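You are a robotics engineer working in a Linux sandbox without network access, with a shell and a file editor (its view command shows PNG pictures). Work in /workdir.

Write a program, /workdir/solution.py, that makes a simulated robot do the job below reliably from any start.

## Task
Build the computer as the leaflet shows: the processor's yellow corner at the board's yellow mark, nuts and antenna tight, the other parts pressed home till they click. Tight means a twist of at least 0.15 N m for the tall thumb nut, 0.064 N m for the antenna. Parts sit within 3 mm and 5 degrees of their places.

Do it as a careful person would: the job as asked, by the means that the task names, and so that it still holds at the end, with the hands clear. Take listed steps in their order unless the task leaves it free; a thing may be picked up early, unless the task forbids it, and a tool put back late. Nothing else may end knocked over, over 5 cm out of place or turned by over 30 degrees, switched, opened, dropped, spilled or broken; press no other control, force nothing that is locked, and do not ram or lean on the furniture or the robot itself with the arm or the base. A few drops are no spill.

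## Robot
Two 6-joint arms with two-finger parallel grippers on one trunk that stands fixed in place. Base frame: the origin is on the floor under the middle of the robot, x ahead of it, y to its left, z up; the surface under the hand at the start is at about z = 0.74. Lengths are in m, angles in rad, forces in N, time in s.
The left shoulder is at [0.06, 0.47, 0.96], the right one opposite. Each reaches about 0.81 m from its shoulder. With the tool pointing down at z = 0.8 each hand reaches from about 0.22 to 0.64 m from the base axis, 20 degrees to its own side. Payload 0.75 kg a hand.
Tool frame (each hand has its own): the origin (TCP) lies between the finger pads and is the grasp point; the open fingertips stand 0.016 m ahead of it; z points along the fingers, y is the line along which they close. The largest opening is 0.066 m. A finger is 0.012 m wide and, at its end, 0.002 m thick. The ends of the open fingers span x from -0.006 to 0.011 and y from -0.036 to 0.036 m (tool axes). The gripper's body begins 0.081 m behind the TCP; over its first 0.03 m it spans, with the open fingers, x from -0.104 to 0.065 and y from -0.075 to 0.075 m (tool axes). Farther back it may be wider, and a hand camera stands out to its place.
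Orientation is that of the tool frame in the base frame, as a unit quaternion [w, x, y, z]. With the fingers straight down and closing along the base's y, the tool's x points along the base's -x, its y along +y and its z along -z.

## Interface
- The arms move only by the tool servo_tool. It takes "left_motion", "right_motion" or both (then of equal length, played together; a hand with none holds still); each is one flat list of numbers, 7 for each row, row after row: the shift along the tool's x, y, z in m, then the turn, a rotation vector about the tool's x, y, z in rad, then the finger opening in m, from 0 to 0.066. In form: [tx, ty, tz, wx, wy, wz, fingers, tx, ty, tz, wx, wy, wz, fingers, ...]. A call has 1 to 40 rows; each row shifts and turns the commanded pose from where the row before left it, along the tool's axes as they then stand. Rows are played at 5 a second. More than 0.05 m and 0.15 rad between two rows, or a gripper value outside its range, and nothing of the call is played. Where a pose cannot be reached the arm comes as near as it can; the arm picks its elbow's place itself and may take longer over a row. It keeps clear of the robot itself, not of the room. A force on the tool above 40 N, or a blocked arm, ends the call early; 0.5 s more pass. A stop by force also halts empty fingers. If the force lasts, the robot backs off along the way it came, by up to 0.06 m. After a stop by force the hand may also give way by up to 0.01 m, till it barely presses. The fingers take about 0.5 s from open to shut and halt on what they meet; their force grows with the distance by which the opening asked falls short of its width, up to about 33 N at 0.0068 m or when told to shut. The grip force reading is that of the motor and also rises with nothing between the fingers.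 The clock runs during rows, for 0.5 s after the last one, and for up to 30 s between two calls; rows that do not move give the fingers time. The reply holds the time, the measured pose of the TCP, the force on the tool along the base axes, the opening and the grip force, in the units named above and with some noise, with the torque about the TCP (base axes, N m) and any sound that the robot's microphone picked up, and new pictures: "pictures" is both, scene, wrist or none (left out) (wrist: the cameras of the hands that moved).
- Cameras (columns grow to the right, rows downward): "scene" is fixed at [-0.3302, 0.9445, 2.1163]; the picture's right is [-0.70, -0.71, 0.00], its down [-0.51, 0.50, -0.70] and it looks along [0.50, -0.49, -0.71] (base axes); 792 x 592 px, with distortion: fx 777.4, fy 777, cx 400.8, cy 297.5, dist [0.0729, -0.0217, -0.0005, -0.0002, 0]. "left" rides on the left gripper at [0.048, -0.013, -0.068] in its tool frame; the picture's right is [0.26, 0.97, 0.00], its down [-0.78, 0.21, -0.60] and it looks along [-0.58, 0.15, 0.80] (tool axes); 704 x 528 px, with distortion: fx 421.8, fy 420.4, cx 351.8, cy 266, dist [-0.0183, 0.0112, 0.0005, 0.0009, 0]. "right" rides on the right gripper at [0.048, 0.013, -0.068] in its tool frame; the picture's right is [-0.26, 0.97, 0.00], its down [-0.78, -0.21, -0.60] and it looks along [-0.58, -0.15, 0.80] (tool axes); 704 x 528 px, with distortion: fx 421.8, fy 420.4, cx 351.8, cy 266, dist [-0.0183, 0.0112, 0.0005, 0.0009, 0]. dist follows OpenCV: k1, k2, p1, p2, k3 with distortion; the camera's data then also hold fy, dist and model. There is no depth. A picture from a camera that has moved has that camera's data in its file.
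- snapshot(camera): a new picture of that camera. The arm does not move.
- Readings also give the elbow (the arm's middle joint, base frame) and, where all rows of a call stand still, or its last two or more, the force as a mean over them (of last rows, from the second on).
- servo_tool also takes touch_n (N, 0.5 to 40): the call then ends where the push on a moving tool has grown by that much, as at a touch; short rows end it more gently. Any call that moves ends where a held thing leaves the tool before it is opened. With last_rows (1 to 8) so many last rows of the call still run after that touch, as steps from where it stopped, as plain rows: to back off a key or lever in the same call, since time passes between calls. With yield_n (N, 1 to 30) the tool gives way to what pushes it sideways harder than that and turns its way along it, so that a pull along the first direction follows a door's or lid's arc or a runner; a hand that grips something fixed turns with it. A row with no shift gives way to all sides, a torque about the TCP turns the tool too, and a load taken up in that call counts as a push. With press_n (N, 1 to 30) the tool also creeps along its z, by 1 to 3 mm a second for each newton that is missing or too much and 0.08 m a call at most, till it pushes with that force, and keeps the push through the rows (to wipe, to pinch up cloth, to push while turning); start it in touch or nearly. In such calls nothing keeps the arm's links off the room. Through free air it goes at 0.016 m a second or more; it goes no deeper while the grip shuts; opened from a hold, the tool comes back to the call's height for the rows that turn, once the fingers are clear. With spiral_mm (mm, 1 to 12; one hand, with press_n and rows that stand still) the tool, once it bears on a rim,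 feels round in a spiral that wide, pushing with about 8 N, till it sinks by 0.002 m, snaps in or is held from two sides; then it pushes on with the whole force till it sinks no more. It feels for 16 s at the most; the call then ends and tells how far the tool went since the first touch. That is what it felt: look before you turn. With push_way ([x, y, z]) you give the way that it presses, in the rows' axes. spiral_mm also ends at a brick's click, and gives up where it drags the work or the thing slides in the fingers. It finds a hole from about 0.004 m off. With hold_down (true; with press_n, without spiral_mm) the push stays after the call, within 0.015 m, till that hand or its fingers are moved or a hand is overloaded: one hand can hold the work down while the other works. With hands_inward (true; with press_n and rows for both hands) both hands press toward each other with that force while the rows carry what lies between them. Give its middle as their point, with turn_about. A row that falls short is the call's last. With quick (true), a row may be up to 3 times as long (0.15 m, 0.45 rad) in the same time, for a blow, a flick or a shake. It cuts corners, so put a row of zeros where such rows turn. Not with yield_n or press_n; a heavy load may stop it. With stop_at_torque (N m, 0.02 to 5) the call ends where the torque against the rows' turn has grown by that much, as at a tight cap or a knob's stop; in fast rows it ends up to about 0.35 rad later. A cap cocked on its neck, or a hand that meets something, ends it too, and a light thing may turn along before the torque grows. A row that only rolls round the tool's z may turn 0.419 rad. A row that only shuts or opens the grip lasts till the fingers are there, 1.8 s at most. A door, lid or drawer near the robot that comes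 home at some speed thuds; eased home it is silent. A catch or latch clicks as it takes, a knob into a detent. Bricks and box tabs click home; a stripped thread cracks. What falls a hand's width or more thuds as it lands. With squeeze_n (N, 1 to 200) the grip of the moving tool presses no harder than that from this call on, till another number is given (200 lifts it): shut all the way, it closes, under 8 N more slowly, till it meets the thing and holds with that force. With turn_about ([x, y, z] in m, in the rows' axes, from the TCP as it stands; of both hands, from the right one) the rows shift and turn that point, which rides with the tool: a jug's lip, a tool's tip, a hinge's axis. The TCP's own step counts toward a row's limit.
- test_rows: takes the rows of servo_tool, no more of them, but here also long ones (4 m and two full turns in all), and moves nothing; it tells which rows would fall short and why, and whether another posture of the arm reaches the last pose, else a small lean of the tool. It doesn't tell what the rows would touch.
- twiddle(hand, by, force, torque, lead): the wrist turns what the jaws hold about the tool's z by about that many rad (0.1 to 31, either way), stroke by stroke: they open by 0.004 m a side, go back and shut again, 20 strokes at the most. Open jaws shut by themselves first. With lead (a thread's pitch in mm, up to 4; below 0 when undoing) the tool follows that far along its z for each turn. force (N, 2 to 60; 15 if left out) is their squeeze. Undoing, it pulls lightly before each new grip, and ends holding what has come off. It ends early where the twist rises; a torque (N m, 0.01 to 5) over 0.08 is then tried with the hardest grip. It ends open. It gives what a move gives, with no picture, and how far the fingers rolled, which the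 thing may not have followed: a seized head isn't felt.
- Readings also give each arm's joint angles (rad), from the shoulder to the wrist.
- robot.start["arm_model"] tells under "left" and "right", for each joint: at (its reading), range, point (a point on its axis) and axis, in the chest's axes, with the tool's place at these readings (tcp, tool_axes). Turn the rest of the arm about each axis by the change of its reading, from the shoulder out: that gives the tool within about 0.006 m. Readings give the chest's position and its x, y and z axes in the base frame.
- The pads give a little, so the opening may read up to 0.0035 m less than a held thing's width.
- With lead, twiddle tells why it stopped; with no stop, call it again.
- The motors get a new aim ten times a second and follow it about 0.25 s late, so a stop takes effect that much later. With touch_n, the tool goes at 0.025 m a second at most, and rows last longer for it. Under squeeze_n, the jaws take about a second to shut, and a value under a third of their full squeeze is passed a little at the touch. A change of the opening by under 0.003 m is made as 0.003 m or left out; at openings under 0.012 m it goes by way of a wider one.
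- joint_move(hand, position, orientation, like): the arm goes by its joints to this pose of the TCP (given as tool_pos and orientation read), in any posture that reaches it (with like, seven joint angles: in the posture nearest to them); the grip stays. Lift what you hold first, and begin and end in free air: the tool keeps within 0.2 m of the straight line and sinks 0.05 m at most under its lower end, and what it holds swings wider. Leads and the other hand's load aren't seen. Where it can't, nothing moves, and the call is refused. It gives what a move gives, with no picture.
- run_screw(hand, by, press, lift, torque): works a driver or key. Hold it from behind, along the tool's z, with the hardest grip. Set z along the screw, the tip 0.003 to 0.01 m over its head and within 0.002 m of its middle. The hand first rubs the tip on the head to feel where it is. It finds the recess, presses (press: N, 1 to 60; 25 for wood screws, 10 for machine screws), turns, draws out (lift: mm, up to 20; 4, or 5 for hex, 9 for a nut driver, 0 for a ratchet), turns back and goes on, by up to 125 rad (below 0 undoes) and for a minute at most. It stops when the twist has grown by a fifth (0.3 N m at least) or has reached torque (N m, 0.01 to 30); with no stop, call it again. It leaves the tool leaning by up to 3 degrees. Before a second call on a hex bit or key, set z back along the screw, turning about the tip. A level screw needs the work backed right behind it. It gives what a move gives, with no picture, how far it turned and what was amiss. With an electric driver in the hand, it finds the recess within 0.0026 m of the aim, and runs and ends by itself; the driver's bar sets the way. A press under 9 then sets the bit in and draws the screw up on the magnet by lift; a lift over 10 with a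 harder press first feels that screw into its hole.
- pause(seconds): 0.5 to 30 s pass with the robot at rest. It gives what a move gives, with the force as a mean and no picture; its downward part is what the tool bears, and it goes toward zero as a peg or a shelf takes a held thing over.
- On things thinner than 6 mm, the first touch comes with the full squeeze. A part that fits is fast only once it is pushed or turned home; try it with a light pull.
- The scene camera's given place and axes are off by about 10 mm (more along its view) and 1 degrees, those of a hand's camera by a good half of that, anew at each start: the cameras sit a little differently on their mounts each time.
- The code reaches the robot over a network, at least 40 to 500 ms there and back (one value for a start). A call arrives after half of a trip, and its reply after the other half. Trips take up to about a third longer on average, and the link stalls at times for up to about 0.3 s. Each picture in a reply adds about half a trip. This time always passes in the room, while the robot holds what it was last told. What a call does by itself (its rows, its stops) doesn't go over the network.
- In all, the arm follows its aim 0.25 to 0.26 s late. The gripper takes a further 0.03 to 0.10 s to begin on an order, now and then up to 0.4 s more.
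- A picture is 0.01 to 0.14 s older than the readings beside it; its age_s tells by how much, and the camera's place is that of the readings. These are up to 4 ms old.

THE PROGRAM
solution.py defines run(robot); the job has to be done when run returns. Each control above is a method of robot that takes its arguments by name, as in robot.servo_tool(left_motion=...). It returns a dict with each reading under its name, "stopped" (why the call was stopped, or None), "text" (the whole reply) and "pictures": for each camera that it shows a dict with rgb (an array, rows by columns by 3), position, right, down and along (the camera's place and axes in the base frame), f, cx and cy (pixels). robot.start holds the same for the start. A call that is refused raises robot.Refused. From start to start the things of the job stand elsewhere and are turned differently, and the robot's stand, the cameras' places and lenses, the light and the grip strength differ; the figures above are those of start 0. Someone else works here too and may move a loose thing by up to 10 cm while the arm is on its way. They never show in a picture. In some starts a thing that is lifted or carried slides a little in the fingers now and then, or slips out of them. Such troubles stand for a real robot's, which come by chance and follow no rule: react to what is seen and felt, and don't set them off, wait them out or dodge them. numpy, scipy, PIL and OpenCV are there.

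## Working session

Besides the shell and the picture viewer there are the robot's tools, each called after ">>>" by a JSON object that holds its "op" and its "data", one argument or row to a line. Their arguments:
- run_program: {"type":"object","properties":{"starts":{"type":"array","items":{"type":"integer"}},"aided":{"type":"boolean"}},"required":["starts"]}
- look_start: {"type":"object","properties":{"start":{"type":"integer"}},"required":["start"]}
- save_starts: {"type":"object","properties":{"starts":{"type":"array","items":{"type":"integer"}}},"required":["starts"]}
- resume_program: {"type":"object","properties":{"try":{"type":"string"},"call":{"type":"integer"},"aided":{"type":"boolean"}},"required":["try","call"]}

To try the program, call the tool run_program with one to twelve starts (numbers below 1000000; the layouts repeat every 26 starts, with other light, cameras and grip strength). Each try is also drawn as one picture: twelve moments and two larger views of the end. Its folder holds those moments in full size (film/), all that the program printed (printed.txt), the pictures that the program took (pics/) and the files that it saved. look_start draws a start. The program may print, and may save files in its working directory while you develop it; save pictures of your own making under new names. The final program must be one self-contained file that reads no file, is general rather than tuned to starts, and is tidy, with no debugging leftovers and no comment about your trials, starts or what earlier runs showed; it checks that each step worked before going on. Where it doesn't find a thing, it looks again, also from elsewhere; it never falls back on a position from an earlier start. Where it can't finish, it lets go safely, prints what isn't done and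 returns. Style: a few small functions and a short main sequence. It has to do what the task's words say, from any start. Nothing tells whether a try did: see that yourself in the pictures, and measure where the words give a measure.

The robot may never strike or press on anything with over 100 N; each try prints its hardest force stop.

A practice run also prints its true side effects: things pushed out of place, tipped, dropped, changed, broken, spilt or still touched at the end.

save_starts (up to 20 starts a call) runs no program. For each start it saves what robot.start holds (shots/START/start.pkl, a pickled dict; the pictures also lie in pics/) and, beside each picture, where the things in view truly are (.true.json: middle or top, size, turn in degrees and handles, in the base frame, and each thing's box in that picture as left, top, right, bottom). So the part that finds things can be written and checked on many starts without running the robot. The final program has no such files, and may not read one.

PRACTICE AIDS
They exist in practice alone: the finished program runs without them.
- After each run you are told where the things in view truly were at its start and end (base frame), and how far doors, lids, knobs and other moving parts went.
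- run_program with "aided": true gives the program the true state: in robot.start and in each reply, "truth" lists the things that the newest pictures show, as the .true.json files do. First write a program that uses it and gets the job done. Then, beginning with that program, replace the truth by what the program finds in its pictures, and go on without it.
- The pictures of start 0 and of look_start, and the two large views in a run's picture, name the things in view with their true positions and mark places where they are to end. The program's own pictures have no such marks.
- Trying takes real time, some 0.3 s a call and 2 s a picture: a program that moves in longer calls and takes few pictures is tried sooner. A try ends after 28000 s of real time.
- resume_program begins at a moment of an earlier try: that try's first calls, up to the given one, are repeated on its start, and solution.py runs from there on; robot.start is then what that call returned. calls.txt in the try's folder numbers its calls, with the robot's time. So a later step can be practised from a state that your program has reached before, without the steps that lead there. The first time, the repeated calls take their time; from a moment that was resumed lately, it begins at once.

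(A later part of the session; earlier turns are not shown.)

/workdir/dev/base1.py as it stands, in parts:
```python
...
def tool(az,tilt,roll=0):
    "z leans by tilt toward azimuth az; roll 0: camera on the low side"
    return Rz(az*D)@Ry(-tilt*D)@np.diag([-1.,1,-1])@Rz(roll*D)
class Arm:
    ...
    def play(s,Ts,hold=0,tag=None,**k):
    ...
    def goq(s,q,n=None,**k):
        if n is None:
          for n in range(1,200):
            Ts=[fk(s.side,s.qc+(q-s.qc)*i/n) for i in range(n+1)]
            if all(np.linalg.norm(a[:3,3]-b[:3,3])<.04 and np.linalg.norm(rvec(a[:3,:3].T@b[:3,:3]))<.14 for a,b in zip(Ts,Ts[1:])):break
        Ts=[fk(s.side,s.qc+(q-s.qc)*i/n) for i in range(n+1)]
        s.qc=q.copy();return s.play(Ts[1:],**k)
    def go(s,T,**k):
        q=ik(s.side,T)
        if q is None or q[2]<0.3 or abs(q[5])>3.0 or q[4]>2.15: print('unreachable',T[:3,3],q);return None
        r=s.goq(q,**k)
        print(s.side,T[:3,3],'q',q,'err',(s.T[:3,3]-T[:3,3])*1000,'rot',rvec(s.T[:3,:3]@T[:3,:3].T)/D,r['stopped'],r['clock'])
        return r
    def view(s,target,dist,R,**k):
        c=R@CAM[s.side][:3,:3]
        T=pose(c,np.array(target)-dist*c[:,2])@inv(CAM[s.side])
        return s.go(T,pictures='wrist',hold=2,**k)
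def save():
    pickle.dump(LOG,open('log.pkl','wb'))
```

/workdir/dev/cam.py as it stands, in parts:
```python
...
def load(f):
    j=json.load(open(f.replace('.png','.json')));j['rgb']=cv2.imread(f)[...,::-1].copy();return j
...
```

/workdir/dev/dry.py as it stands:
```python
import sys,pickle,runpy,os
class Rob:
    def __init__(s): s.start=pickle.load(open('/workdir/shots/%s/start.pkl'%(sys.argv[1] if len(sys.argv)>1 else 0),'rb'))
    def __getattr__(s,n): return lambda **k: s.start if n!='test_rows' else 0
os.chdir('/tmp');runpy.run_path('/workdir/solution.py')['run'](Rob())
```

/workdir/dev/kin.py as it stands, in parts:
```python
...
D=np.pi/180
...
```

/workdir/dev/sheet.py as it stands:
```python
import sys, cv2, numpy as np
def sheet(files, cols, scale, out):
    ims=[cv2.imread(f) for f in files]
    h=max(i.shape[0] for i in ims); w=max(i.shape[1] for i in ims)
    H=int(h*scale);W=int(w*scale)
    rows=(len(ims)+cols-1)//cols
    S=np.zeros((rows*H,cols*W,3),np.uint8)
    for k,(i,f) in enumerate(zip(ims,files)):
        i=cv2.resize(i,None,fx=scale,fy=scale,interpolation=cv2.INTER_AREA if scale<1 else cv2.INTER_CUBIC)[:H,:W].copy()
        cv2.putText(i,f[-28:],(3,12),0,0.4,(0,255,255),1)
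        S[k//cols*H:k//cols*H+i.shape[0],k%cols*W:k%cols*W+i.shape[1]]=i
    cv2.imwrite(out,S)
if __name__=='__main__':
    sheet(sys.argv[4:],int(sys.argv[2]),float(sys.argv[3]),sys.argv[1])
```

```bash
cd /workdir; mkdir -p src; cat > src/a_geometry.py <<'E'
"""Builds the toy computer of the leaflet with two soft arms and their hand cameras.

Every part, the board and the fingers are known as 3D shapes. Fitting their edges to the hand
camera's pictures tells where a part stands, how it sits in the fingers and where its seat is.
"""
import cv2
import numpy as np
from scipy.spatial.transform import Rotation

MM, DEG = 1e-3, np.pi / 180
TABLE_Z = 0.74
X, Y, Z = np.eye(3)
norm = np.linalg.norm


# ---------------------------------------------------------------- poses

def rot(vector):
    return cv2.Rodrigues(np.asarray(vector, float))[0]


def rotvec(R):
    return Rotation.from_matrix(R[:3, :3]).as_rotvec()


def pose(R=np.eye(3), p=(0, 0, 0)):
    T = np.eye(4)
    T[:3, :3], T[:3, 3] = R, p
    return T


def shift(x=0.0, y=0.0, z=0.0):
    return pose(p=(x, y, z))


def turn(axis, angle):
    return pose(rot(axis * angle))


def inv(T):
    return pose(T[:3, :3].T, -T[:3, :3].T @ T[:3, 3])


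def apply(T, points):
    return np.asarray(points) @ T[:3, :3].T + T[:3, 3]


def twist_of(T):
    return np.r_[T[:3, 3], rotvec(T)]


def moved(T, twist):
    """T shifted and turned along its own axes."""
    return T @ pose(rot(twist[3:]), twist[:3])


def adjoint(T):
    """Maps a small twist in T's own axes to the same motion in the axes that T is given in."""
    R, p = T[:3, :3], T[:3, 3]
    return np.block([[R, np.cross(p, R.T).T], [np.zeros((3, 3)), R]])


def yaw_of(T):
    return np.arctan2(T[1, 0] - T[0, 1], T[0, 0] + T[1, 1])


def on_table(x, y, yaw, z=0.0):
    return shift(x, y, TABLE_Z + z) @ turn(Z, yaw)


def wrap(angle, period=2 * np.pi):
    return (angle + period / 2) % period - period / 2


def spread(mm, degrees):
    """Standard deviations of a twist, one column for each of its six ways."""
    return np.diag(np.r_[np.ones(3) * mm * MM, np.ones(3) * degrees * DEG])

E
cat > src/b_solids.py <<'E'

# ---------------------------------------------------------------- shapes

class Solid:
    """A convex piece between two rings of corners (mm), with a colour."""

    def __init__(self, lower, upper, colour, sharp=True):
        lower, upper = np.array(lower, float) * MM, np.array(upper, float) * MM
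        n = len(lower)
        ring, after = np.arange(n), (np.arange(n) + 1) % n
        self.corners, self.colour, self.sharp = np.r_[lower, upper], np.array(colour, float), sharp
        sides = np.cross(upper[after] - lower, upper - lower[after])
        caps = [np.cross(c - c[0], c[after] - c[0]).sum(0) for c in (lower, upper)]
        normals = np.r_[sides, caps]
        middles = np.r_[(lower + upper + lower[after] + upper[after]) / 4, [lower.mean(0), upper.mean(0)]]
        normals *= np.sign(np.sum(normals * (middles - self.corners.mean(0)), 1))[:, None]
        self.normals = normals / norm(normals, axis=1)[:, None]
        self.offsets = np.sum(self.normals * middles, 1)
        self.edges = self.corners[np.r_[np.c_[ring, after], np.c_[ring, after] + n, np.c_[after, after + n]]]
        self.edge_faces = np.r_[np.c_[ring, ring * 0 + n], np.c_[ring, ring * 0 + n + 1], np.c_[ring, after]]


def prism(outline, z, colour, taper=1.0, sharp=True):
    outline = np.array(outline, float)
    top = outline.mean(0) + (outline - outline.mean(0)) * taper
    return Solid([(*p, z[0]) for p in outline], [(*p, z[1]) for p in top], colour, sharp)


def box(x, y, z, colour, sharp=True):
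    """Each extent is a pair (from, to), or a half size about zero."""
    x, y = [(-e, e) if np.isscalar(e) else e for e in (x, y)]
    return prism([(x[0], y[0]), (x[1], y[0]), (x[1], y[1]), (x[0], y[1])], z, colour, sharp=sharp)


def post(x, y, radius, z, colour, taper=1.0, sides=20, sharp=True):
    a = np.arange(sides) * 2 * np.pi / sides
    return prism(np.c_[x + radius * np.cos(a), y + radius * np.sin(a)], z, colour, taper, sharp)


def frame(x, y, inner, outer, z, colour, end_top=None, ends=0):
    """Four walls round a pocket; the two at the ends of axis `ends` may stand higher."""
    walls = []
    for axis in (0, 1):
        for s in (-1, 1):
            extent = [(-outer[i], outer[i]) if axis == ends else (-inner[i], inner[i]) for i in (0, 1)]
            extent[axis] = (s * inner[axis], s * outer[axis])
            top = end_top if end_top and axis == ends else z[1]
            walls.append(box(np.add(extent[0], x), np.add(extent[1], y), (z[0], top), colour))
    return walls


class Shape:
    """Solids that move together."""

    def __init__(self, solids):
        self.solids = solids
        first = np.cumsum([0] + [len(s.normals) for s in solids])
        self.corners = np.concatenate([s.corners for s in solids])
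        self.first_corner = np.cumsum([0] + [len(s.corners) for s in solids])[:-1]
        self.normals = np.concatenate([s.normals for s in solids])
        self.offsets = np.concatenate([s.offsets for s in solids])
        self.edges = np.concatenate([s.edges for s in solids])
        self.edge_faces = np.concatenate([s.edge_faces + k for s, k in zip(solids, first)])
        self.sharp = np.concatenate([[s.sharp] * len(s.edges) for s in solids])
        a, b = self.normals[self.edge_faces.T]
        self.smooth = np.sum(a * b, 1) > 0.8
        self.low, self.high = self.corners.min(0), self.corners.max(0)

E
cat > src/d_vision.py <<'E'

# ---------------------------------------------------------------- seeing

CHROMA = 2.0 * np.eye(3) - 1.0 / 3


class View:
    """One picture without its distortion. T is the camera's pose in the base frame."""

    def __init__(self, picture, T, gain=1.0):
        self.T, self.f, self.c = T, np.array([picture["f"], picture["fy"]]), np.array([picture["cx"], picture["cy"]])
        K = np.array([[self.f[0], 0, self.c[0]], [0, self.f[1], self.c[1]], [0, 0, 1]])
        self.size = np.array(picture["rgb"].shape[1::-1])
        maps = cv2.initUndistortRectifyMap(K, np.array(picture["dist"], float), None, K, tuple(self.size), cv2.CV_32F)
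        rgb = cv2.remap(np.float32(picture["rgb"]), *maps, cv2.INTER_CUBIC, borderMode=cv2.BORDER_REPLICATE)
        self.rgb = np.float32(rgb * gain)
        self.blurs = {}

    def blurred(self, sigma):
        if sigma not in self.blurs:
            self.blurs[sigma] = cv2.GaussianBlur(self.rgb, (0, 0), sigma) @ np.float32(CHROMA)
        return self.blurs[sigma]

    def sample(self, pixels, sigma):
        flat = np.float32(pixels.reshape(len(pixels), -1, 2))
        colours = cv2.remap(self.blurred(sigma), flat, None, cv2.INTER_LINEAR, borderMode=cv2.BORDER_REPLICATE)
        return colours.reshape(*pixels.shape[:-1], 3)

    def pixels(self, points):
        """Where points given in the camera's axes appear."""
        return points[..., :2] / np.maximum(points[..., 2:], 1e-3) * self.f + self.c

    def rays(self, pixels):
        return np.c_[(pixels - self.c) / self.f, np.ones(len(pixels))]

    def ground(self, pixels, height):
        """Where pixels lie on a level plane that far above the table."""
        rays = self.rays(pixels) @ self.T[:3, :3].T
        return self.T[:3, 3] + rays * ((TABLE_Z + height - self.T[2, 3]) / np.minimum(rays[:, 2], -1e-3))[:, None]

    def inside(self, pixels, margin=4):
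        return np.all((pixels > margin) & (pixels < self.size - 1 - margin), -1)


def render(view, scene, pixels):
    """Nearness (1 / depth), colour and owner of what `scene`, pairs of shape and pose, shows at pixels."""
    rays = view.rays(pixels)
    near, owner = np.zeros(len(rays)), np.full(len(rays), -1)
    colour = np.tile(np.array(TABLE, float), (len(rays), 1))
    u, v = np.ascontiguousarray(pixels.T)
    for index, (shape, T) in enumerate(scene):
        C = inv(view.T) @ T
        eye, corners = inv(C)[:3, 3], apply(C, shape.corners)
        seen = view.pixels(corners)
        low, high = np.minimum.reduceat(seen, shape.first_corner), np.maximum.reduceat(seen, shape.first_corner)
        shown = np.maximum.reduceat(corners[:, 2], shape.first_corner) > 0
        shown &= np.all((high > pixels.min(0)) & (low < pixels.max(0)), 1)
        for k in np.flatnonzero(shown):
            solid = shape.solids[k]
            mine = np.flatnonzero((u > low[k, 0]) & (u < high[k, 0]) & (v > low[k, 1]) & (v < high[k, 1]))
            room = solid.offsets - solid.normals @ eye
            front = room < 0
            if not len(mine) or not front.any():
                continue
            w = (solid.normals @ C[:3, :3].T / room[:, None]) @ rays[mine].T
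            enter = w[front].min(0)
            hit = enter > np.maximum(w[~front].max(0), near[mine])
            up = (solid.normals[front] @ T[2, :3])[w[front][:, hit].argmin(0)]
            near[mine[hit]], owner[mine[hit]] = enter[hit], index
            colour[mine[hit]] = solid.colour * (0.68 + 0.32 * np.maximum(up, -0.5))[:, None]
    return near, colour, owner


class Edges:
    """Points on the visible edges of one body of a scene, with the step in colour expected across them."""

    def __init__(self, view, scene, index, spacing=4.0, most=900, margin=4):
        shape, T = scene[index]
        C = inv(view.T) @ T
        facing = (shape.offsets < shape.normals @ inv(C)[:3, 3])[shape.edge_faces].sum(1)
        ends = apply(C, shape.edges)
        ids = np.flatnonzero(shape.sharp & (facing > 0) & ~(shape.smooth & (facing == 2)))
        depth = np.maximum(ends[ids, :, 2].mean(1), 0.04)
        length = norm(ends[ids, 1] - ends[ids, 0], axis=1) / depth * view.f[0]
        count = np.clip(np.round(length / spacing), length > 1.5, 150).astype(int)
        along = (np.arange(count.sum()) - np.repeat(np.cumsum(count) - count, count) + 0.5) / np.repeat(count, count)
        ids = np.repeat(ids, count)
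        way = ends[ids, 1] - ends[ids, 0]
        points = ends[ids, 0] + way * along[:, None]
        pixels = view.pixels(points)
        tangent = view.pixels(points + way * 1e-3) - pixels
        across = tangent[:, ::-1] * (-1, 1) / (norm(tangent, axis=1)[:, None] + 1e-12)
        keep = np.flatnonzero((points[:, 2] > 0.015) & view.inside(pixels, margin))
        step = np.zeros((len(points), 3))
        if len(keep):
            p, a = pixels[keep], across[keep]
            near, colour, owner = render(view, scene, np.r_[p, p + 1.2 * a, p - 1.2 * a])
            near, colour, owner = near.reshape(3, -1), colour.reshape(3, -1, 3), owner.reshape(3, -1)
            step[keep] = (colour[1] - colour[2]) @ CHROMA
            clear = (near[0] * (points[keep, 2] - 0.2 * MM) < 1) & np.any(owner[1:] == index, 0)
            keep = keep[clear & (norm(step[keep], axis=1) > 0.15 * colour[1:].mean((0, 2)) + 12)]
        if len(keep) > most:
            keep = keep[np.linspace(0, len(keep) - 1, most).astype(int)]
        self.points, self.across, self.step = apply(inv(C), points[keep]), across[keep], step[keep]
        self.ids, self.along, self.count = ids[keep], along[keep], len(keep)

    def response(self, change):
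        """How well changes in colour (edge points first, colour last) agree with the expected steps."""
        size = norm(self.step, axis=1)
        along = np.einsum("n...c,nc->n...", change, np.float32(self.step / size[:, None]))
        agreement = along / (np.sqrt(np.einsum("...c,...c", change, change)) + 4)
        return (along.T / size).T * np.abs(agreement)

    def flow(self, view, C):
        """Pixels of the points with the body at C in the camera's axes, and their change per twist."""
        points = apply(C, self.points)
        n = self.across * view.f / points[:, 2:]
        pull = np.c_[n, -np.sum(n * points[:, :2], 1) / points[:, 2]] @ C[:3, :3]
        return view.pixels(points), np.c_[pull, np.cross(self.points, pull)]

    def match(self, view, pixels, reach):
        """Distance across each edge to the best step in the picture, and how good that step is."""
        offsets = np.arange(-reach - 1.5, reach + 1.6, 0.5)
        line = view.sample(pixels[:, None] + self.across[:, None] * offsets[:, None], 0.7)
        offsets, score = offsets[2:-2], self.response(line[:, 4:] - line[:, :-4])
        left, middle, right = score[:, :-2], score[:, 1:-1], score[:, 2:]
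        peaks = np.clip(middle / 0.22, 0, 1) * (middle >= left) * (middle > right)
        best = np.argmax((peaks + 0.3 * middle * (peaks > 0)) * np.exp(-0.5 * (offsets[1:-1] / reach) ** 2), 1)
        left, middle, right, peaks = [a[np.arange(self.count), best] for a in (left, middle, right, peaks)]
        fine = 0.25 * (left - right) / np.minimum(left - 2 * middle + right, -1e-6)
        return offsets[1:-1][best] + np.clip(fine, -0.25, 0.25), peaks * view.inside(pixels)


def search(view, scene, index, freedom, tries=1200, seed=0):
    """The pose, within the spread `freedom` about its present one, at which a body's edges fit best."""
    T, rng = scene[index][1], np.random.default_rng(seed)
    edges = Edges(view, scene, index, 5.0, 220, -30)
    if edges.count < 10:
        return T
    C = inv(view.T) @ T
    sway = np.sqrt(np.mean((edges.flow(view, C)[1] @ freedom) ** 2, 0))
    pool, scale = np.zeros((1, freedom.shape[1])), np.ones(freedom.shape[1])
    width = np.clip(norm(sway) / 3, 1.0, 12)
    while True:
        pool = np.r_[pool, pool[rng.integers(len(pool), size=tries)] + rng.normal(size=(tries, len(scale))) * scale]
        twists = pool @ freedom.T
        turned = C[:3, :3] @ Rotation.from_rotvec(twists[:, 3:]).as_matrix()
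        points = (edges.points @ turned.reshape(-1, 3).T).reshape(edges.count, -1, 3) + apply(C, twists[:, :3])
        pixels, across = view.pixels(points), edges.across[:, None] * max(width, 1.2)
        sigma = max(0.7, round(width * 0.6))
        change = view.sample(pixels + across, sigma) - view.sample(pixels - across, sigma)
        score = np.clip(edges.response(change) / 0.4, -0.3, 1).mean(0) - 0.003 * np.sum(pool ** 2, 1)
        pool = pool[np.argsort(-score)[:20]]
        if width < 0.9:
            return moved(T, freedom @ pool[0])
        scale = np.minimum(0.6, 1.2 * width / (sway + 1e-6))
        width, tries = width * 0.65, max(400, tries // 2)


def refine(view, scene, freedoms, priors, reaches=(4, 2.5, 1.5, 1.5)):
    """Fits bodies to the picture together. Body i may leave priors[i] by the twist freedoms[i] @ u, u ~ N(0, 1).

    Changes the poses in `scene`; gives for each body the share of its edge points that fit and their number,
    and the covariance of u.
    """
    stack = np.concatenate(list(freedoms.values()))
    start = np.concatenate([twist_of(inv(priors[i]) @ scene[i][1]) for i in freedoms])
    u = np.linalg.solve(stack.T @ stack * 1e10 + np.eye(stack.shape[1]), stack.T @ start * 1e10)
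    for round_, reach in enumerate(reaches):
        if round_ % 2 == 0:
            edges = {i: Edges(view, scene, i) for i in freedoms}
        rows, quality = [], {i: (0.0, 0) for i in freedoms}
        for i, e in edges.items():
            if e.count:
                pixels, flow = e.flow(view, inv(view.T) @ scene[i][1])
                distance, good = e.match(view, pixels, reach)
                rows.append(np.c_[flow @ freedoms[i], distance, good])
                quality[i] = (np.mean(good * (np.abs(distance) < 1.2)), e.count)
        rows = np.concatenate(rows + [np.zeros((1, len(u) + 2))])
        J, distance, good, du = rows[:, :-2], rows[:, -2], rows[:, -1], 0 * u
        for _ in range(6):
            weight = good / (1 + ((distance - J @ du) / (0.45 * reach)) ** 2) ** 2
            normal = J.T @ (J * weight[:, None]) + np.eye(len(u))
            du = np.linalg.solve(normal, J.T @ (weight * distance) - u)
        u = u + du
        for i in freedoms:
            scene[i] = (scene[i][0], moved(priors[i], freedoms[i] @ u))
    return quality, np.linalg.inv(normal)

E
cd dev; cat > lib.py <<'E'
import os,sys,pickle,time
SRC='/workdir/src/'
def source(*names): return ''.join(open(SRC+f).read() for f in sorted(os.listdir(SRC)) if f.endswith('.py') and (not names or f[0] in names))
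exec(source('a','b','d'))
np.set_printoptions(precision=3,suppress=True,linewidth=170)
TABLE=(160,192,218)
def camT(j):
    R=np.array([j['right'],j['down'],j['along']]).T;U,_,V=np.linalg.svd(R);return pose(U@V,j['position'])
def toolT(r,side):
    q=r[side+'_orientation'];return pose(Rotation.from_quat([*q[1:],q[0]]).as_matrix(),r[side+'_tool_pos'])
def overlay(view,scene,idx,scale=2,crop=None):
    im=cv2.resize(np.clip(view.rgb[...,::-1],0,255).astype(np.uint8),None,fx=scale,fy=scale,interpolation=cv2.INTER_CUBIC)
    for i in idx:
        e=Edges(view,scene,i,4,3000)
        if not e.count: continue
        px,_=e.flow(view,inv(view.T)@scene[i][1]);d,g=e.match(view,px,2.5)
        for p,dd,gg in zip(px,d,g):
            c=(0,255,255) if gg>.4 and abs(dd)<.6 else (255,0,255) if gg>.4 else (0,0,255)
            cv2.circle(im,tuple(np.round(((p+.5)*scale-.5)*16).astype(int)),14,c,-1,cv2.LINE_AA,4)
    if crop is not None: im=im[int(crop[1]*scale):int(crop[3]*scale),int(crop[0]*scale):int(crop[2]*scale)]
    return im
def tile(ims,cols,out='/workdir/dev/s.png'):
    H=max(i.shape[0] for i in ims);W=max(i.shape[1] for i in ims);S=np.zeros((H*((len(ims)+cols-1)//cols),W*cols,3),np.uint8)
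    for k,i in enumerate(ims): S[k//cols*H:k//cols*H+i.shape[0],k%cols*W:k%cols*W+i.shape[1]]=i
    cv2.imwrite(out,S)
def bundle(build,P,obs,iters=6,sig=None,reach=(4,3,2.5,2,1.5,1.5),fixed=()):
    """build(P)->list of shapes; obs: list of dict(view, T=[pose per shape or None], extra=[(shape,T)], free=[6xk]) ; poses refined too"""
    ks=[k for k in P if k not in fixed];P0=dict(P)
    for it in range(iters):
        sh=build(P);dE=[]
        for k in ks:
            Q=dict(P);Q[k]+=0.01;dE.append([(b.edges-a.edges)/0.01 for a,b in zip(sh,build(Q))])
        s=np.array([(sig or {}).get(k,2.0) for k in ks]);H=np.diag(1/s**2);g=-np.array([P[k]-P0[k] for k in ks])/s**2;back=[];tot=[]
        rc=reach[min(it,len(reach)-1)]
        for o in obs:
            v=o['view'];idx=[i for i,T in enumerate(o['T']) if T is not None]
            scene=[(sh[i],o['T'][i]) for i in idx]+o.get('extra',[])
            Jp=[];Jx=[];d=[];w=[];fr=o['free'](o)
            for n,i in enumerate(idx):
                e=Edges(v,scene,n,3,2500)
                if not e.count: continue
                px,fl=e.flow(v,inv(v.T)@o['T'][i]);dd,gg=e.match(v,px,rc)
                Jp.append(np.array([np.sum(fl[:,:3]*(D[i][e.ids,0]*(1-e.along[:,None])+D[i][e.ids,1]*e.along[:,None]),1) for D in dE]).T);Jx.append(fl@fr[i]);d.append(dd);w.append(gg/(1+(dd/(.45*rc))**2)**2)
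            if not d: continue
            Jp,Jx,d,w=map(np.concatenate,(Jp,Jx,d,w));A=Jx.T@(Jx*w[:,None])+np.eye(Jx.shape[1]);B=Jx.T@(Jp*w[:,None]);c=Jx.T@(w*d)
            H+=Jp.T@(Jp*w[:,None])-B.T@np.linalg.solve(A,B);g+=Jp.T@(w*d)-B.T@np.linalg.solve(A,c);back.append((o,idx,fr,A,B,c));o['q']=round(float(np.mean(w)),2);tot.append(o['q'])
        dp=np.linalg.solve(H,g)
        for k,x in zip(ks,dp): P[k]+=x
        for o,idx,fr,A,B,c in back:
            u=np.linalg.solve(A,c-B@dp)
            for i in idx: o['T'][i]=moved(o['T'][i],fr[i]@u)
    sd=np.sqrt(np.diag(np.linalg.inv(H)));print('q',tot)
    print(' '.join(f'{k}={P[k]:.2f}'+(f'(±{x:.1f})' if x>.15 else '') for k,x in zip(ks,sd)))
    return P
E
python3 - <<'E'
import cv2,numpy as np
def c(f,*pts):
    a=cv2.imread(f'/workdir/dev/m/{f}.png')[...,::-1]
    print(f,[(n,tuple(int(v) for v in a[y-1:y+2,x-1:x+2].mean((0,1)))) for n,x,y in pts])
c('07',('green',250,100),('gold',400,110),('sock',400,25),('red',72,70),('white',185,60),('grey',160,442),('yellow',292,215),('table',690,400),('finger',100,160),('finger2',100,300),('finger3',600,300),('tray',670,260))
c('22',('cage',310,100),('tray',320,240),('table',450,100),('green',150,120),('red',205,30),('teal',590,420),('hold',530,400),('usb',295,330),('finger',620,200),('finger',150,330))
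c('05',('blue',200,388),('table',300,470),('tray',460,370),('cage',540,150))
E
python3 sheet.py s.png 2 1.1 m/00.png m/14.png m/11.png m/10.png
```

```text
07 [('green', (41, 107, 73)), ('gold', (199, 175, 74)), ('sock', (246, 252, 237)), ('red', (140, 37, 33)), ('white', (238, 244, 244)), ('grey', (185, 198, 208)), ('yellow', (155, 129, 43)), ('table', (24, 28, 29)), ('finger', (49, 52, 49)), ('finger2', (25, 28, 27)), ('finger3', (23, 28, 26)), ('tray', (85, 94, 99))]
22 [('cage', (162, 172, 179)), ('tray', (83, 88, 90)), ('table', (146, 175, 193)), ('green', (49, 112, 77)), ('red', (184, 68, 64)), ('teal', (37, 87, 88)), ('hold', (78, 88, 92)), ('usb', (254, 254, 254)), ('finger', (51, 58, 60)), ('finger', (24, 31, 32))]
05 [('blue', (96, 141, 219)), ('table', (174, 208, 231)), ('tray', (89, 96, 101)), ('cage', (153, 165, 172))]
```

View /workdir/dev/s.png

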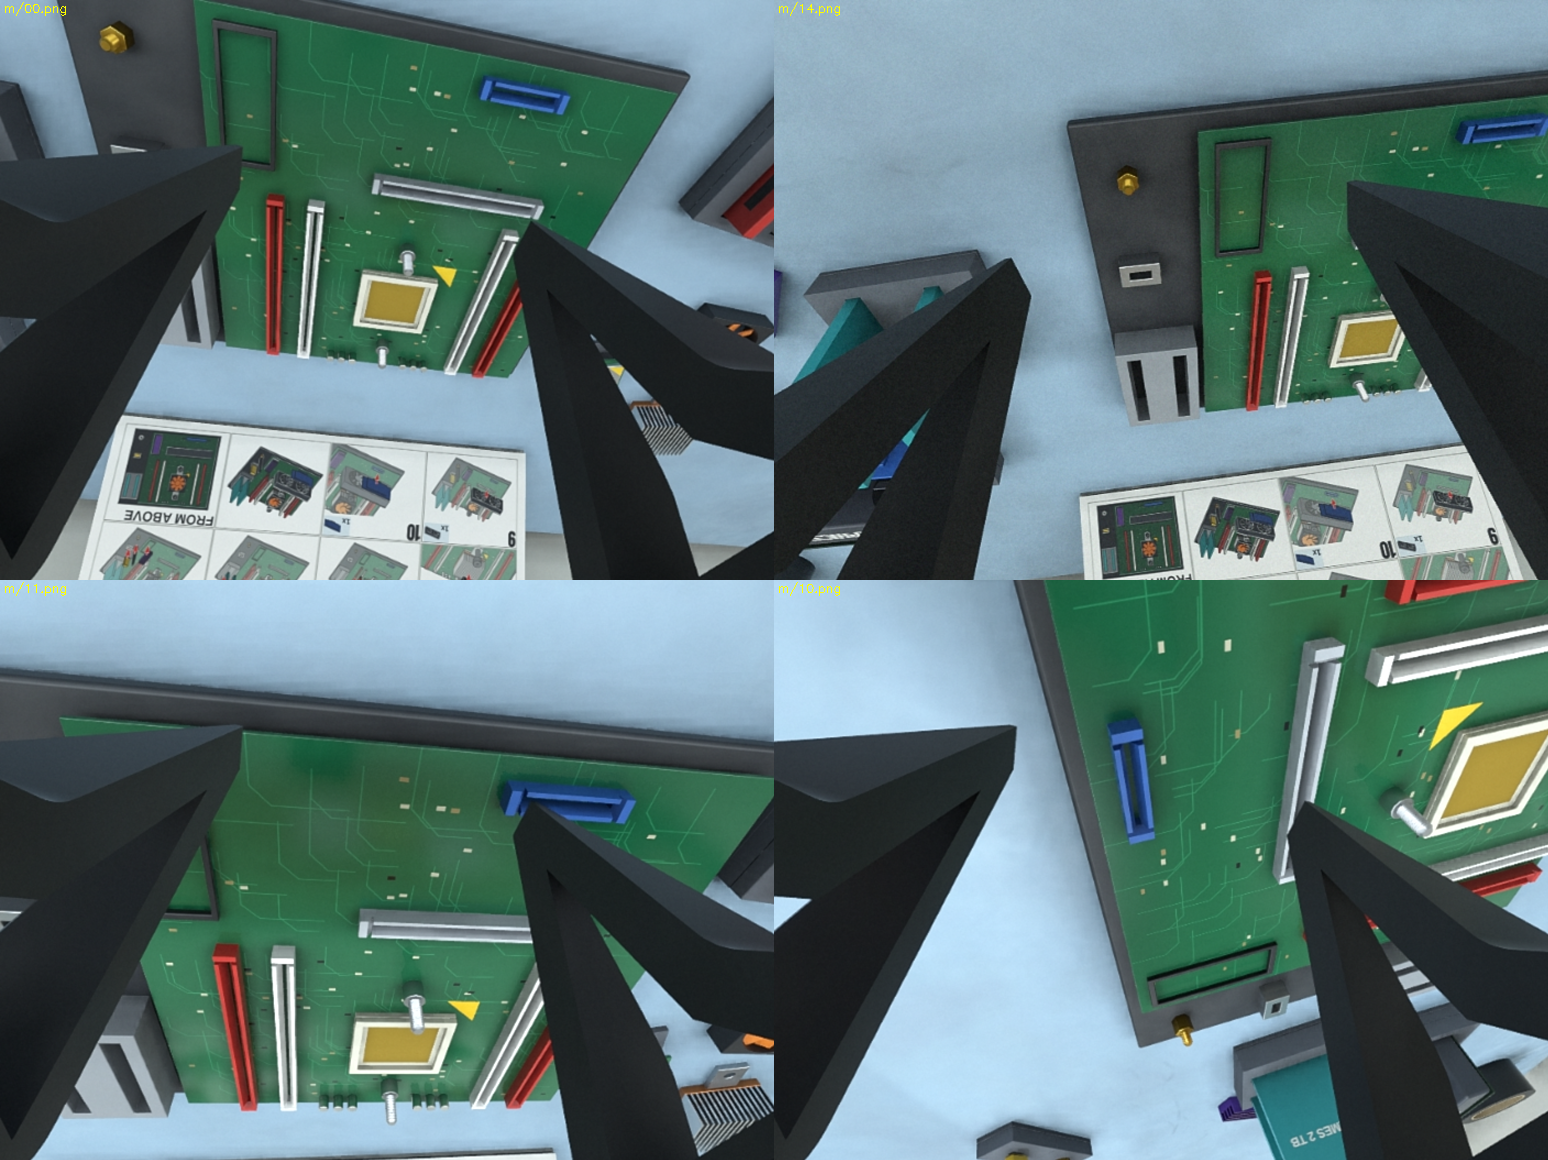

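```bash
cd /workdir/dev; cat >> lib.py <<'E'
def masked_views(L):
    M={}
    for side in ('left','right'):
        ims=[l['r']['pictures'][side] for l in L if l['side']==side]
        if not ims: continue
        m=np.percentile([View(p,np.eye(4)).rgb.max(2) for p in ims],75,axis=0)<85
        M[side]=cv2.dilate(m.astype(np.uint8),np.ones((9,9)))>0
    out=[]
    for l in L:
        p=l['r']['pictures'][l['side']];v=View(p,camT(p));v.side=l['side'];v.l=l
        def inside(px,margin=4,v=v,m=M[l['side']]):
            ok=View.inside(v,px,margin);q=np.clip(np.round(px).astype(int),0,v.size-1);return ok&~m[q[...,1],q[...,0]]
        v.inside=inside;out.append(v)
    return out
E
cat > mboard.py <<'E'
from lib import *
GREEN,GOLD,CREAM,RED,WHITE,GREY,BLUE,YELLOW,TRAY,CAGE,STEEL,BLACK,BRASS=(45,112,72),(195,172,70),(235,238,225),(175,52,48),(232,238,240),(185,196,206),(60,105,190),(225,190,55),(82,88,93),(155,165,173),(200,205,210),(48,52,55),(190,150,40)
def build(P):
    p=type('P',(),P);S=[box((p.tx0,p.tx1),(p.ty1,p.ty0),(0,p.zy),TRAY),box((p.px0,p.px1),(p.py1,p.py0),(p.zp-p.pt,p.zp),GREEN)]
    S+=frame(0,0,(p.si,p.si),(p.so,p.so),(p.zp,p.zs),CREAM)+[box(p.si,p.si,(p.zp,p.zf),(200,205,195)),box(p.sg,p.sg,(p.zf,p.zf+.1),GOLD)]
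    S+=[prism([(p.t0,p.t3),(p.t1,p.t3),(p.t1,p.t2)],(p.zp,p.zp+.1),YELLOW)]
    for y,c in((p.wl,WHITE),(p.wr,WHITE),(p.dl,RED),(p.dr,RED)): S+=frame(p.rx,y,(p.ri,p.rj),(p.rl,p.rw),(p.zp,p.zr),c,p.zre)
    S+=frame(p.gx,p.gy,(p.gj,p.gi),(p.gw,p.gl),(p.zp,p.zg),GREY,p.zge,1)
    S+=frame(p.bx,p.by,(p.bj,p.bi),(p.bw,p.bl),(p.zp,p.zb),BLUE,p.zbe,1)
    S+=frame(p.hx,p.hy,(p.hi,p.hj),(p.hl,p.hw),(p.zp,p.zh),BLACK)
    S+=frame(p.ux,p.uy,(p.ui,p.uj),(p.ua,p.ub),(p.zy,p.zu),(190,195,198))
    for s in (-1,1):
        S+=[post(s*p.st,0,p.sr0,(p.zp,p.zt0),(150,155,160)),post(s*p.st,0,p.sr,(p.zt0,p.zt),STEEL)]
        S+=[box((p.cx+s*p.ci,p.cx+s*p.cl),(p.cy-p.cw,p.cy+p.cw),(p.zy,p.zc),CAGE),box((p.cx-p.ci,p.cx+p.ci),(p.cy+s*(p.cs+p.cj),p.cy+s*p.cw),(p.zy,p.zc),CAGE)]
    S+=[box((p.cx-p.ci,p.cx+p.ci),(p.cy-p.cs+p.cj,p.cy+p.cs-p.cj),(p.zy,p.zc),CAGE)]
    S+=[post(p.ax,p.ay,p.ar0,(p.zy,p.za0),BRASS,sides=6),post(p.ax,p.ay,p.ar,(p.za0,p.za),BRASS)]
    return [Shape(S)]
P=dict(tx0=-171,tx1=80,ty1=-185,ty0=126,zy=5,px0=-164.2,px1=74.8,py1=-119.6,py0=120,zp=16,pt=2,si=21,so=25.1,zs=21.7,zf=18,sg=17,t0=-19.3,t1=-35.5,t2=19.1,t3=35.2,
wl=58.8,wr=-58.8,dl=82,dr=-82,rx=-1.6,ri=67,rj=1.7,rl=71,rw=4,zr=21.5,zre=23,gx=-90.8,gy=20.3,gj=1.7,gi=45,gw=4.3,gl=49,zg=22,zge=24,bx=-151.3,by=35.5,bj=1.7,bi=17,bw=4.3,bl=21,zb=22,zbe=24,
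hx=-122.3,hy=-96.2,hi=31.7,hj=11.7,hl=34,hw=14.4,zh=18.2,ux=-80.4,uy=-156.7,ui=3,uj=6.6,ua=7.9,ub=12.2,zu=17.6,st=46.4,sr0=5,zt0=25,sr=3,zt=39.4,cx=20.7,cy=-153.7,ci=36,cl=42.2,cw=27.6,cs=16,cj=4.5,zc=28.5,ax=-141.9,ay=-156.7,ar0=6,za0=15,ar=3,za=24.7)
if __name__=='__main__':
    L=[l for l in pickle.load(open('../runs/005_start0/log.pkl','rb')) if l['tag']]
    V=masked_views(L);sh=build(P)[0];obs=[];B=on_table(.635,.074,-.05)
    for k,v in enumerate(V[:25]):
        if k==19: continue
        best=None
        for seed,T0 in enumerate((B,on_table(.635,.074,-.05),on_table(.62,.09,-.2))):
            sc=[(sh,T0)];t=time.time()
            for f in (spread(np.array([15,15,8]),np.array([2,2,4])),spread(3,1)):
                sc[0]=(sh,search(v,sc,0,f,seed=seed))
            q,_=refine(v,sc,{0:spread(10,5)},{0:sc[0][1]})
            if best is None or q[0][0]>best[0]: best=(q[0][0],sc[0][1],q[0][1])
            if best[0]>.45: break
        print(k,round(best[0],2),best[2],best[1][:3,3],rotvec(best[1])/DEG,round(time.time()-t,2))
        if best[0]>.33: obs.append(dict(k=k,T=[best[1]]));B=best[1]
    pickle.dump(obs,open('obs_board.pkl','wb'))
E
python3 mboard.py
```

```text
0 0.68 900 [0.621 0.077 0.721] [-4.071  2.924 -0.198] 0.17
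1 0.56 900 [0.626 0.086 0.73 ] [-3.346  1.956  0.763] 0.18
2 0.47 900 [0.63  0.088 0.732] [-3.586  2.346  0.452] 0.2
3 0.46 900 [0.627 0.095 0.736] [-3.211  1.876  0.418] 0.21
4 0.47 900 [0.634 0.115 0.735] [-2.97   0.632 -0.67 ] 0.2
5 0.6 900 [0.641 0.114 0.739] [-2.987 -0.477 -1.191] 0.16
6 0.49 900 [0.64  0.117 0.737] [-2.912 -0.744 -0.86 ] 0.2
7 0.47 900 [0.643 0.125 0.739] [-2.997 -1.233 -0.141] 0.2
8 0.44 900 [0.64  0.126 0.738] [-2.653 -1.058 -0.065] 0.14
9 0.62 802 [0.639 0.126 0.737] [-2.291 -0.337 -0.172] 0.18
10 0.6 900 [0.638 0.122 0.735] [-2.567  0.322 -0.536] 0.19
11 0.53 900 [0.629 0.117 0.723] [-3.937  2.118 -1.78 ] 0.17
12 0.61 900 [0.633 0.118 0.724] [-3.752  1.352 -1.556] 0.19
13 0.56 900 [0.636 0.116 0.729] [-3.796  1.394 -1.728] 0.18
14 0.59 900 [0.64  0.106 0.741] [-0.401  0.347 -5.186] 0.15
15 0.57 900 [0.641 0.113 0.741] [-0.056  1.261 -5.308] 0.17
16 0.6 900 [0.642 0.118 0.743] [ 0.187  1.011 -5.471] 0.17
17 0.54 900 [0.647 0.114 0.743] [-0.023  0.54  -5.731] 0.19
18 0.56 900 [0.64  0.11  0.741] [-1.132  1.46  -5.423] 0.18
20 0.66 900 [0.627 0.115 0.734] [-0.436  3.127 -4.584] 0.14
21 0.58 900 [0.632 0.12  0.738] [ 0.149  2.899 -4.815] 0.15
22 0.53 900 [0.634 0.112 0.734] [-0.407  3.069 -5.205] 0.17
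23 0.52 900 [0.635 0.109 0.73 ] [-0.09   3.141 -4.958] 0.18
24 0.61 900 [0.665 0.139 0.738] [ -0.315   0.981 -11.894] 0.18
```

```bash
cd /workdir/dev; cat > mboard2.py <<'E'
from mboard import *
L=[l for l in pickle.load(open('../runs/005_start0/log.pkl','rb')) if l['tag']]
V=masked_views(L);obs=pickle.load(open('obs_board.pkl','rb'))
for o in obs: o['view']=V[o['k']];o['free']=lambda o:[spread(10,5)]
P=bundle(build,P,obs,8,sig=dict(wl=.01),reach=(6,5,4,3,2.5,2,1.5,1.5))
pickle.dump((P,[dict(k=o['k'],T=o['T']) for o in obs]),open('board.pkl','wb'))
sh=build(P)[0];O={o['k']:o for o in obs}
tile([overlay(O[k]['view'],[(sh,O[k]['T'][0])],[0],2,c) for k,c in((7,(100,0,520,480)),(2,(130,0,550,480)),(22,(0,0,420,480)),(17,(250,0,670,480)))][:2],2)
tile([overlay(O[k]['view'],[(sh,O[k]['T'][0])],[0],2,c) for k,c in((22,(0,0,420,500)),(17,(250,0,670,500)))],2,'s2.png')
E
time python3 mboard2.py
```

```text
q [0.61, 0.68, 0.56, 0.54, 0.62, 0.6, 0.61, 0.59, 0.48, 0.63, 0.62, 0.62, 0.63, 0.6, 0.59, 0.59, 0.68, 0.57, 0.54, 0.61, 0.57, 0.65, 0.61, 0.56]
tx0=-171.80 tx1=80.42 ty1=-183.75 ty0=126.28(±0.7) zy=7.57 px0=-164.85 px1=73.57 py1=-119.84 py0=121.88(±0.3) zp=17.10 pt=0.28 si=21.24 so=25.28 zs=22.76 zf=19.91 sg=18.18 t0=-18.94 t1=-35.66 t2=18.90 t3=35.65 wl=58.80 wr=-58.78 dl=82.14 dr=-82.08 rx=-2.10 ri=67.04 rj=2.42 rl=70.26 rw=4.62 zr=24.00 zre=24.03 gx=-91.29 gy=20.27 gj=2.71 gi=45.81 gw=4.56 gl=49.00 zg=24.10 zge=24.07 bx=-152.06 by=35.46 bj=2.66 bi=17.94 bw=4.58 bl=21.14 zb=24.06 zbe=24.03 hx=-123.66 hy=-97.27 hi=32.02 hj=11.82 hl=35.38 hw=14.07 zh=19.73 ux=-81.26 uy=-157.00 ui=2.90 uj=6.64 ua=7.99 ub=12.04 zu=19.67 st=46.62 sr0=4.94 zt0=25.34 sr=3.07 zt=39.42 cx=20.22 cy=-153.47 ci=36.11 cl=42.46 cw=27.75 cs=15.69 cj=4.73 zc=29.86 ax=-142.00 ay=-157.00 ar0=5.91 za0=17.62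 ar=2.88 za=24.80(±0.2)
real	0m13.143s
user	0m17.883s
sys	0m0.719s
```

View /workdir/dev/s.png

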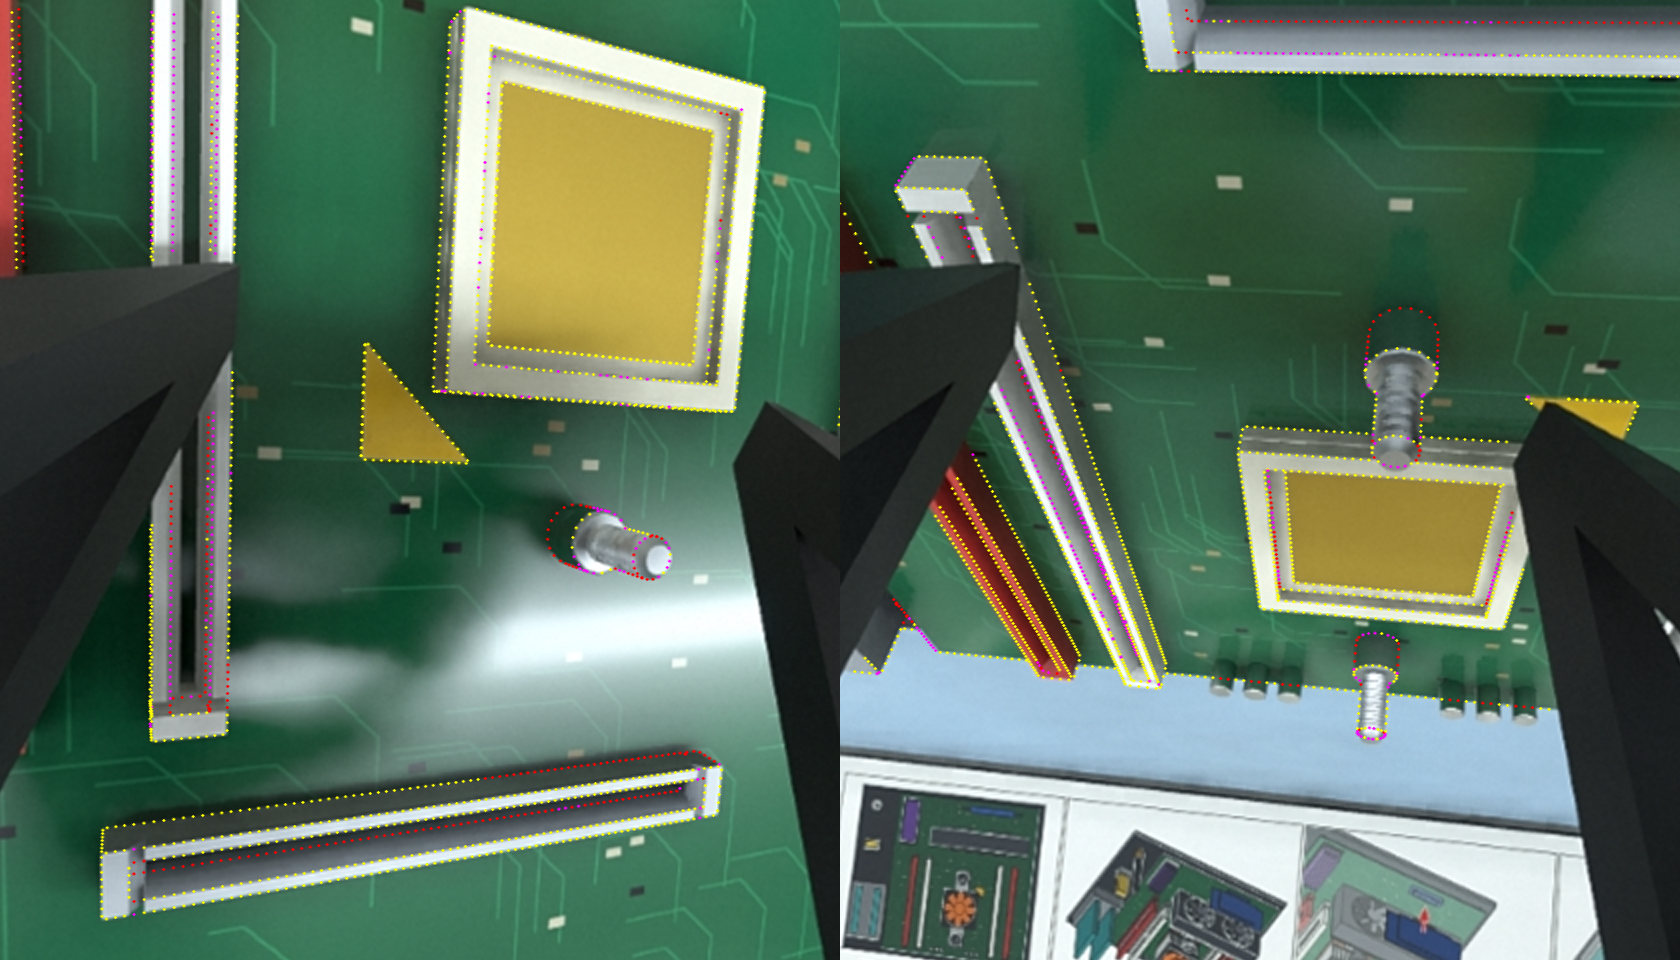

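```bash
cd /workdir; cat dev/kin.py dev/base1.py > solution.py; cat >> solution.py <<'E'
def run(robot):
    L=Arm(robot,'left');R=Arm(robot,'right')
    R.go(pose(tool(20,0),(0.3,-0.45,1.0)))
    for A,sg in ((L,1),(R,-1)):
        A.go(pose(tool(-20*sg,0),(0.3,0.45*sg,1.0)))
        A.go(pose(tool(-30*sg,-25),(0.25,0.2*sg,0.95)))
        for g in (66,45,25,10,0) if A is L else (66,30,0):
            A.gap=g/1000;A.play([A.C],hold=5,pictures='wrist',tag='finger')
        A.gap=0.066
        A.go(pose(tool(-20*sg,0),(0.3,0.45*sg,1.0)))
    for p in ((0.45,0.1,0.9),(0.42,0.35,0.9)):
        L.go(pose(tool(-30,10),p));q0=L.qc.copy()
        for j in range(6):
            e=np.eye(6)[j]
            for d in (-.06,0,.004,.008,.012,.004,-.004,-.012,-.02,-.028,-.036,-.044,-.048,-.052,-.04,-.03,-.02,-.01,0):
                L.goq(q0+e*d,tag='fr%d'%j,hold=1)
        for k in range(3): L.play([L.C],hold=10,tag='rest')
    L.go(pose(tool(-35,10,-20),(0.49,0.1,0.88)));q0=L.qc.copy()
    for j in range(6):
        e=np.eye(6)[j]
        for d in (-.08,0,.02,-.02,-.04,-.06,-.08,-.04):
            L.goq(q0+e*d,tag='bl%d'%j,hold=1,**(dict(pictures='wrist') if d!=-.08 or L.qc[j]<q0[j]-.05 else {}))
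        L.goq(q0)
    save()
E
python3 dev/dry.py | cut -c1-100
```

```text
right [ 0.3  -0.45  1.  ] q [ 0.0831 -0.3694  2.1469 -0.      1.3641 -0.2659] err [ 33.8 332.1   5.9
left [0.3  0.45 1.  ] q [-0.0831 -0.3694  2.1469  0.      1.3641  0.2659] err [  71.9 -258.3  -17.1]
left [0.25 0.2  0.95] q [-0.8706  0.2356  1.6993 -0.1444  1.6195 -0.3238] err [121.9  -8.3  32.9] ro
left [0.3  0.45 1.  ] q [-0.0831 -0.3694  2.1469  0.      1.3641  0.2659] err [  71.9 -258.3  -17.1]
right [ 0.3  -0.45  1.  ] q [ 0.0831 -0.3694  2.1469 -0.      1.3641 -0.2659] err [ 33.8 332.1   5.9
right [ 0.25 -0.2   0.95] q [0.8706 0.2356 1.6993 0.1444 1.6195 0.3238] err [83.8 82.1 55.9] rot [  
right [ 0.3  -0.45  1.  ] q [ 0.0831 -0.3694  2.1469 -0.      1.3641 -0.2659] err [ 33.8 332.1   5.9
left [0.45 0.1  0.9 ] q [-0.7751  0.5837  1.2599  0.0478  1.1293 -0.2683] err [-78.1  91.7  82.9] ro
left [0.42 0.35 0.9 ] q [-0.3016  0.1001  2.017  -0.0507  0.8547  0.252 ] err [ -48.1 -158.3   82.9]
left [0.49 0.1  0.88] q [-0.717   0.7134  1.097   0.0201  1.1577 -0.4617] err [-118.1   91.7  102.9]
```

>>> {"op": "run_program", "data": {
  "starts": [0]
}}

```text
start 0: the program ran to its end; ended at 448 s after 306 calls; force stops 0; side effects: none; picture: runs/006_start0/film.png
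truly, at the start (base frame, m): processor middle [0.683, 0.276, 0.759], turned -75.0 degrees; cooler middle [0.758, 0.378, 0.754], turned -78.0 degrees; tall thumb nut middle [0.635, 0.505, 0.76], turned -124.0 degrees; tall thumb nut middle [0.45, 0.477, 0.76], turned -79.0 degrees; cooler fan middle [0.634, 0.353, 0.748], turned -94.0 degrees; red memory stick middle [0.468, 0.359, 0.763], turned -99.0 degrees; white memory stick middle [0.474, 0.396, 0.763], turned -99.0 degrees; white memory stick middle [0.462, 0.321, 0.763], turned -99.0 degrees; red memory stick middle [0.456, 0.284, 0.763], turned -99.0 degrees; graphics card middle [0.71, -0.279, 0.782], turned -95.0 degrees; sound card middle [0.661, -0.275, 0.773], turned -95.0 degrees; teal drive middle [0.565, -0.153, 0.794], turned -90.0 degrees; teal drive middle [0.565, -0.201, 0.794], turned -90.0 degrees; purple heat sink middle [0.535, -0.275, 0.748], turned -128.0 degrees; yellow flash stick middle [0.331, -0.16, 0.77], turned -69.0 degrees; antenna middle [0.352, -0.217, 0.801], turned -69.0 degrees
truly, at the end (base frame, m): processor middle [0.683, 0.276, 0.759], turned -75.0 degrees; cooler middle [0.758, 0.378, 0.754], turned -78.0 degrees; tall thumb nut middle [0.635, 0.505, 0.76], turned -124.0 degrees; tall thumb nut middle [0.45, 0.477, 0.76], turned -79.0 degrees; cooler fan middle [0.634, 0.353, 0.748], turned -94.0 degrees; red memory stick middle [0.468, 0.359, 0.763], turned -99.0 degrees; white memory stick middle [0.474, 0.396, 0.763], turned -99.0 degrees; white memory stick middle [0.462, 0.321, 0.763], turned -99.0 degrees; red memory stick middle [0.456, 0.284, 0.763], turned -99.0 degrees; graphics card middle [0.71, -0.279, 0.782], turned -95.0 degrees; sound card middle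 [0.661, -0.275, 0.773], turned -95.0 degrees; teal drive middle [0.565, -0.153, 0.794], turned -90.0 degrees; teal drive middle [0.565, -0.201, 0.794], turned -90.0 degrees; purple heat sink middle [0.535, -0.275, 0.748], turned -128.0 degrees; yellow flash stick middle [0.331, -0.16, 0.77], turned -69.0 degrees; antenna middle [0.352, -0.217, 0.801], turned -69.0 degrees
right [ 0.3  -0.45  1.  ] q [ 0.0831 -0.3694  2.1469 -0.      1.3641 -0.2659] err [ 2.1  0.3 -0.5] rot [0.71   0.5904 0.1487] None 3.0
left [0.3  0.45 1.  ] q [-0.0831 -0.3694  2.1469  0.      1.3641  0.2659] err [ 2.3 -2.3 -2.3] rot [-0.3518  0.6437 -0.0359] None 5.5
left [0.25 0.2  0.95] q [-0.8706  0.2356  1.6993 -0.1444  1.6195 -0.3238] err [2.1 1.  4.4] rot [-0.3109 -0.7854  0.11  ] None 8.0
left [0.3  0.45 1.  ] q [-0.0831 -0.3694  2.1469  0.      1.3641  0.2659] err [ 0.7 -2.  -2.7] rot [-0.4647  0.6637  0.077 ] None 23.1
right [ 0.3  -0.45  1.  ] q [ 0.0831 -0.3694  2.1469 -0.      1.3641 -0.2659] err [-0.2 -0.2 -1.5] rot [ 0.843   0.4977 -0.077 ] None 24.3
right [ 0.25 -0.2   0.95] q [0.8706 0.2356 1.6993 0.1444 1.6195 0.3238] err [ 3.5 -1.2  3.1] rot [ 0.4316 -0.6118  0.1047] None 26.8
right [ 0.3  -0.45  1.  ] q [ 0.0831 -0.3694  2.1469 -0.      1.3641 -0.2659] err [ 0.8  4.  -0.9] rot [ 0.9361  0.6305 -0.1898] None 36.8
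left [0.45 0.1  0.9 ] q [-0.7751  0.5837  1.2599  0.0478  1.1293 -0.2683] err [-2.2  3.6  4.4] rot [0.37   0.2851 0.1305] None 40.3
left [0.42 0.35 0.9 ] q [-0.3016  0.1001  2.017  -0.0507  0.8547  0.252 ] err [ 1.5 -3.1 -6.2] rot [ 0.1039  1.4199 -0.1614] None 203.7
left [0.49 0.1  0.88] q [-0.717   0.7134  1.097   0.0201  1.1577 -0.4617] err [-0.3  1.6  3. ] rot [-0.4776 -0.25    0.0857] None 367.1
```

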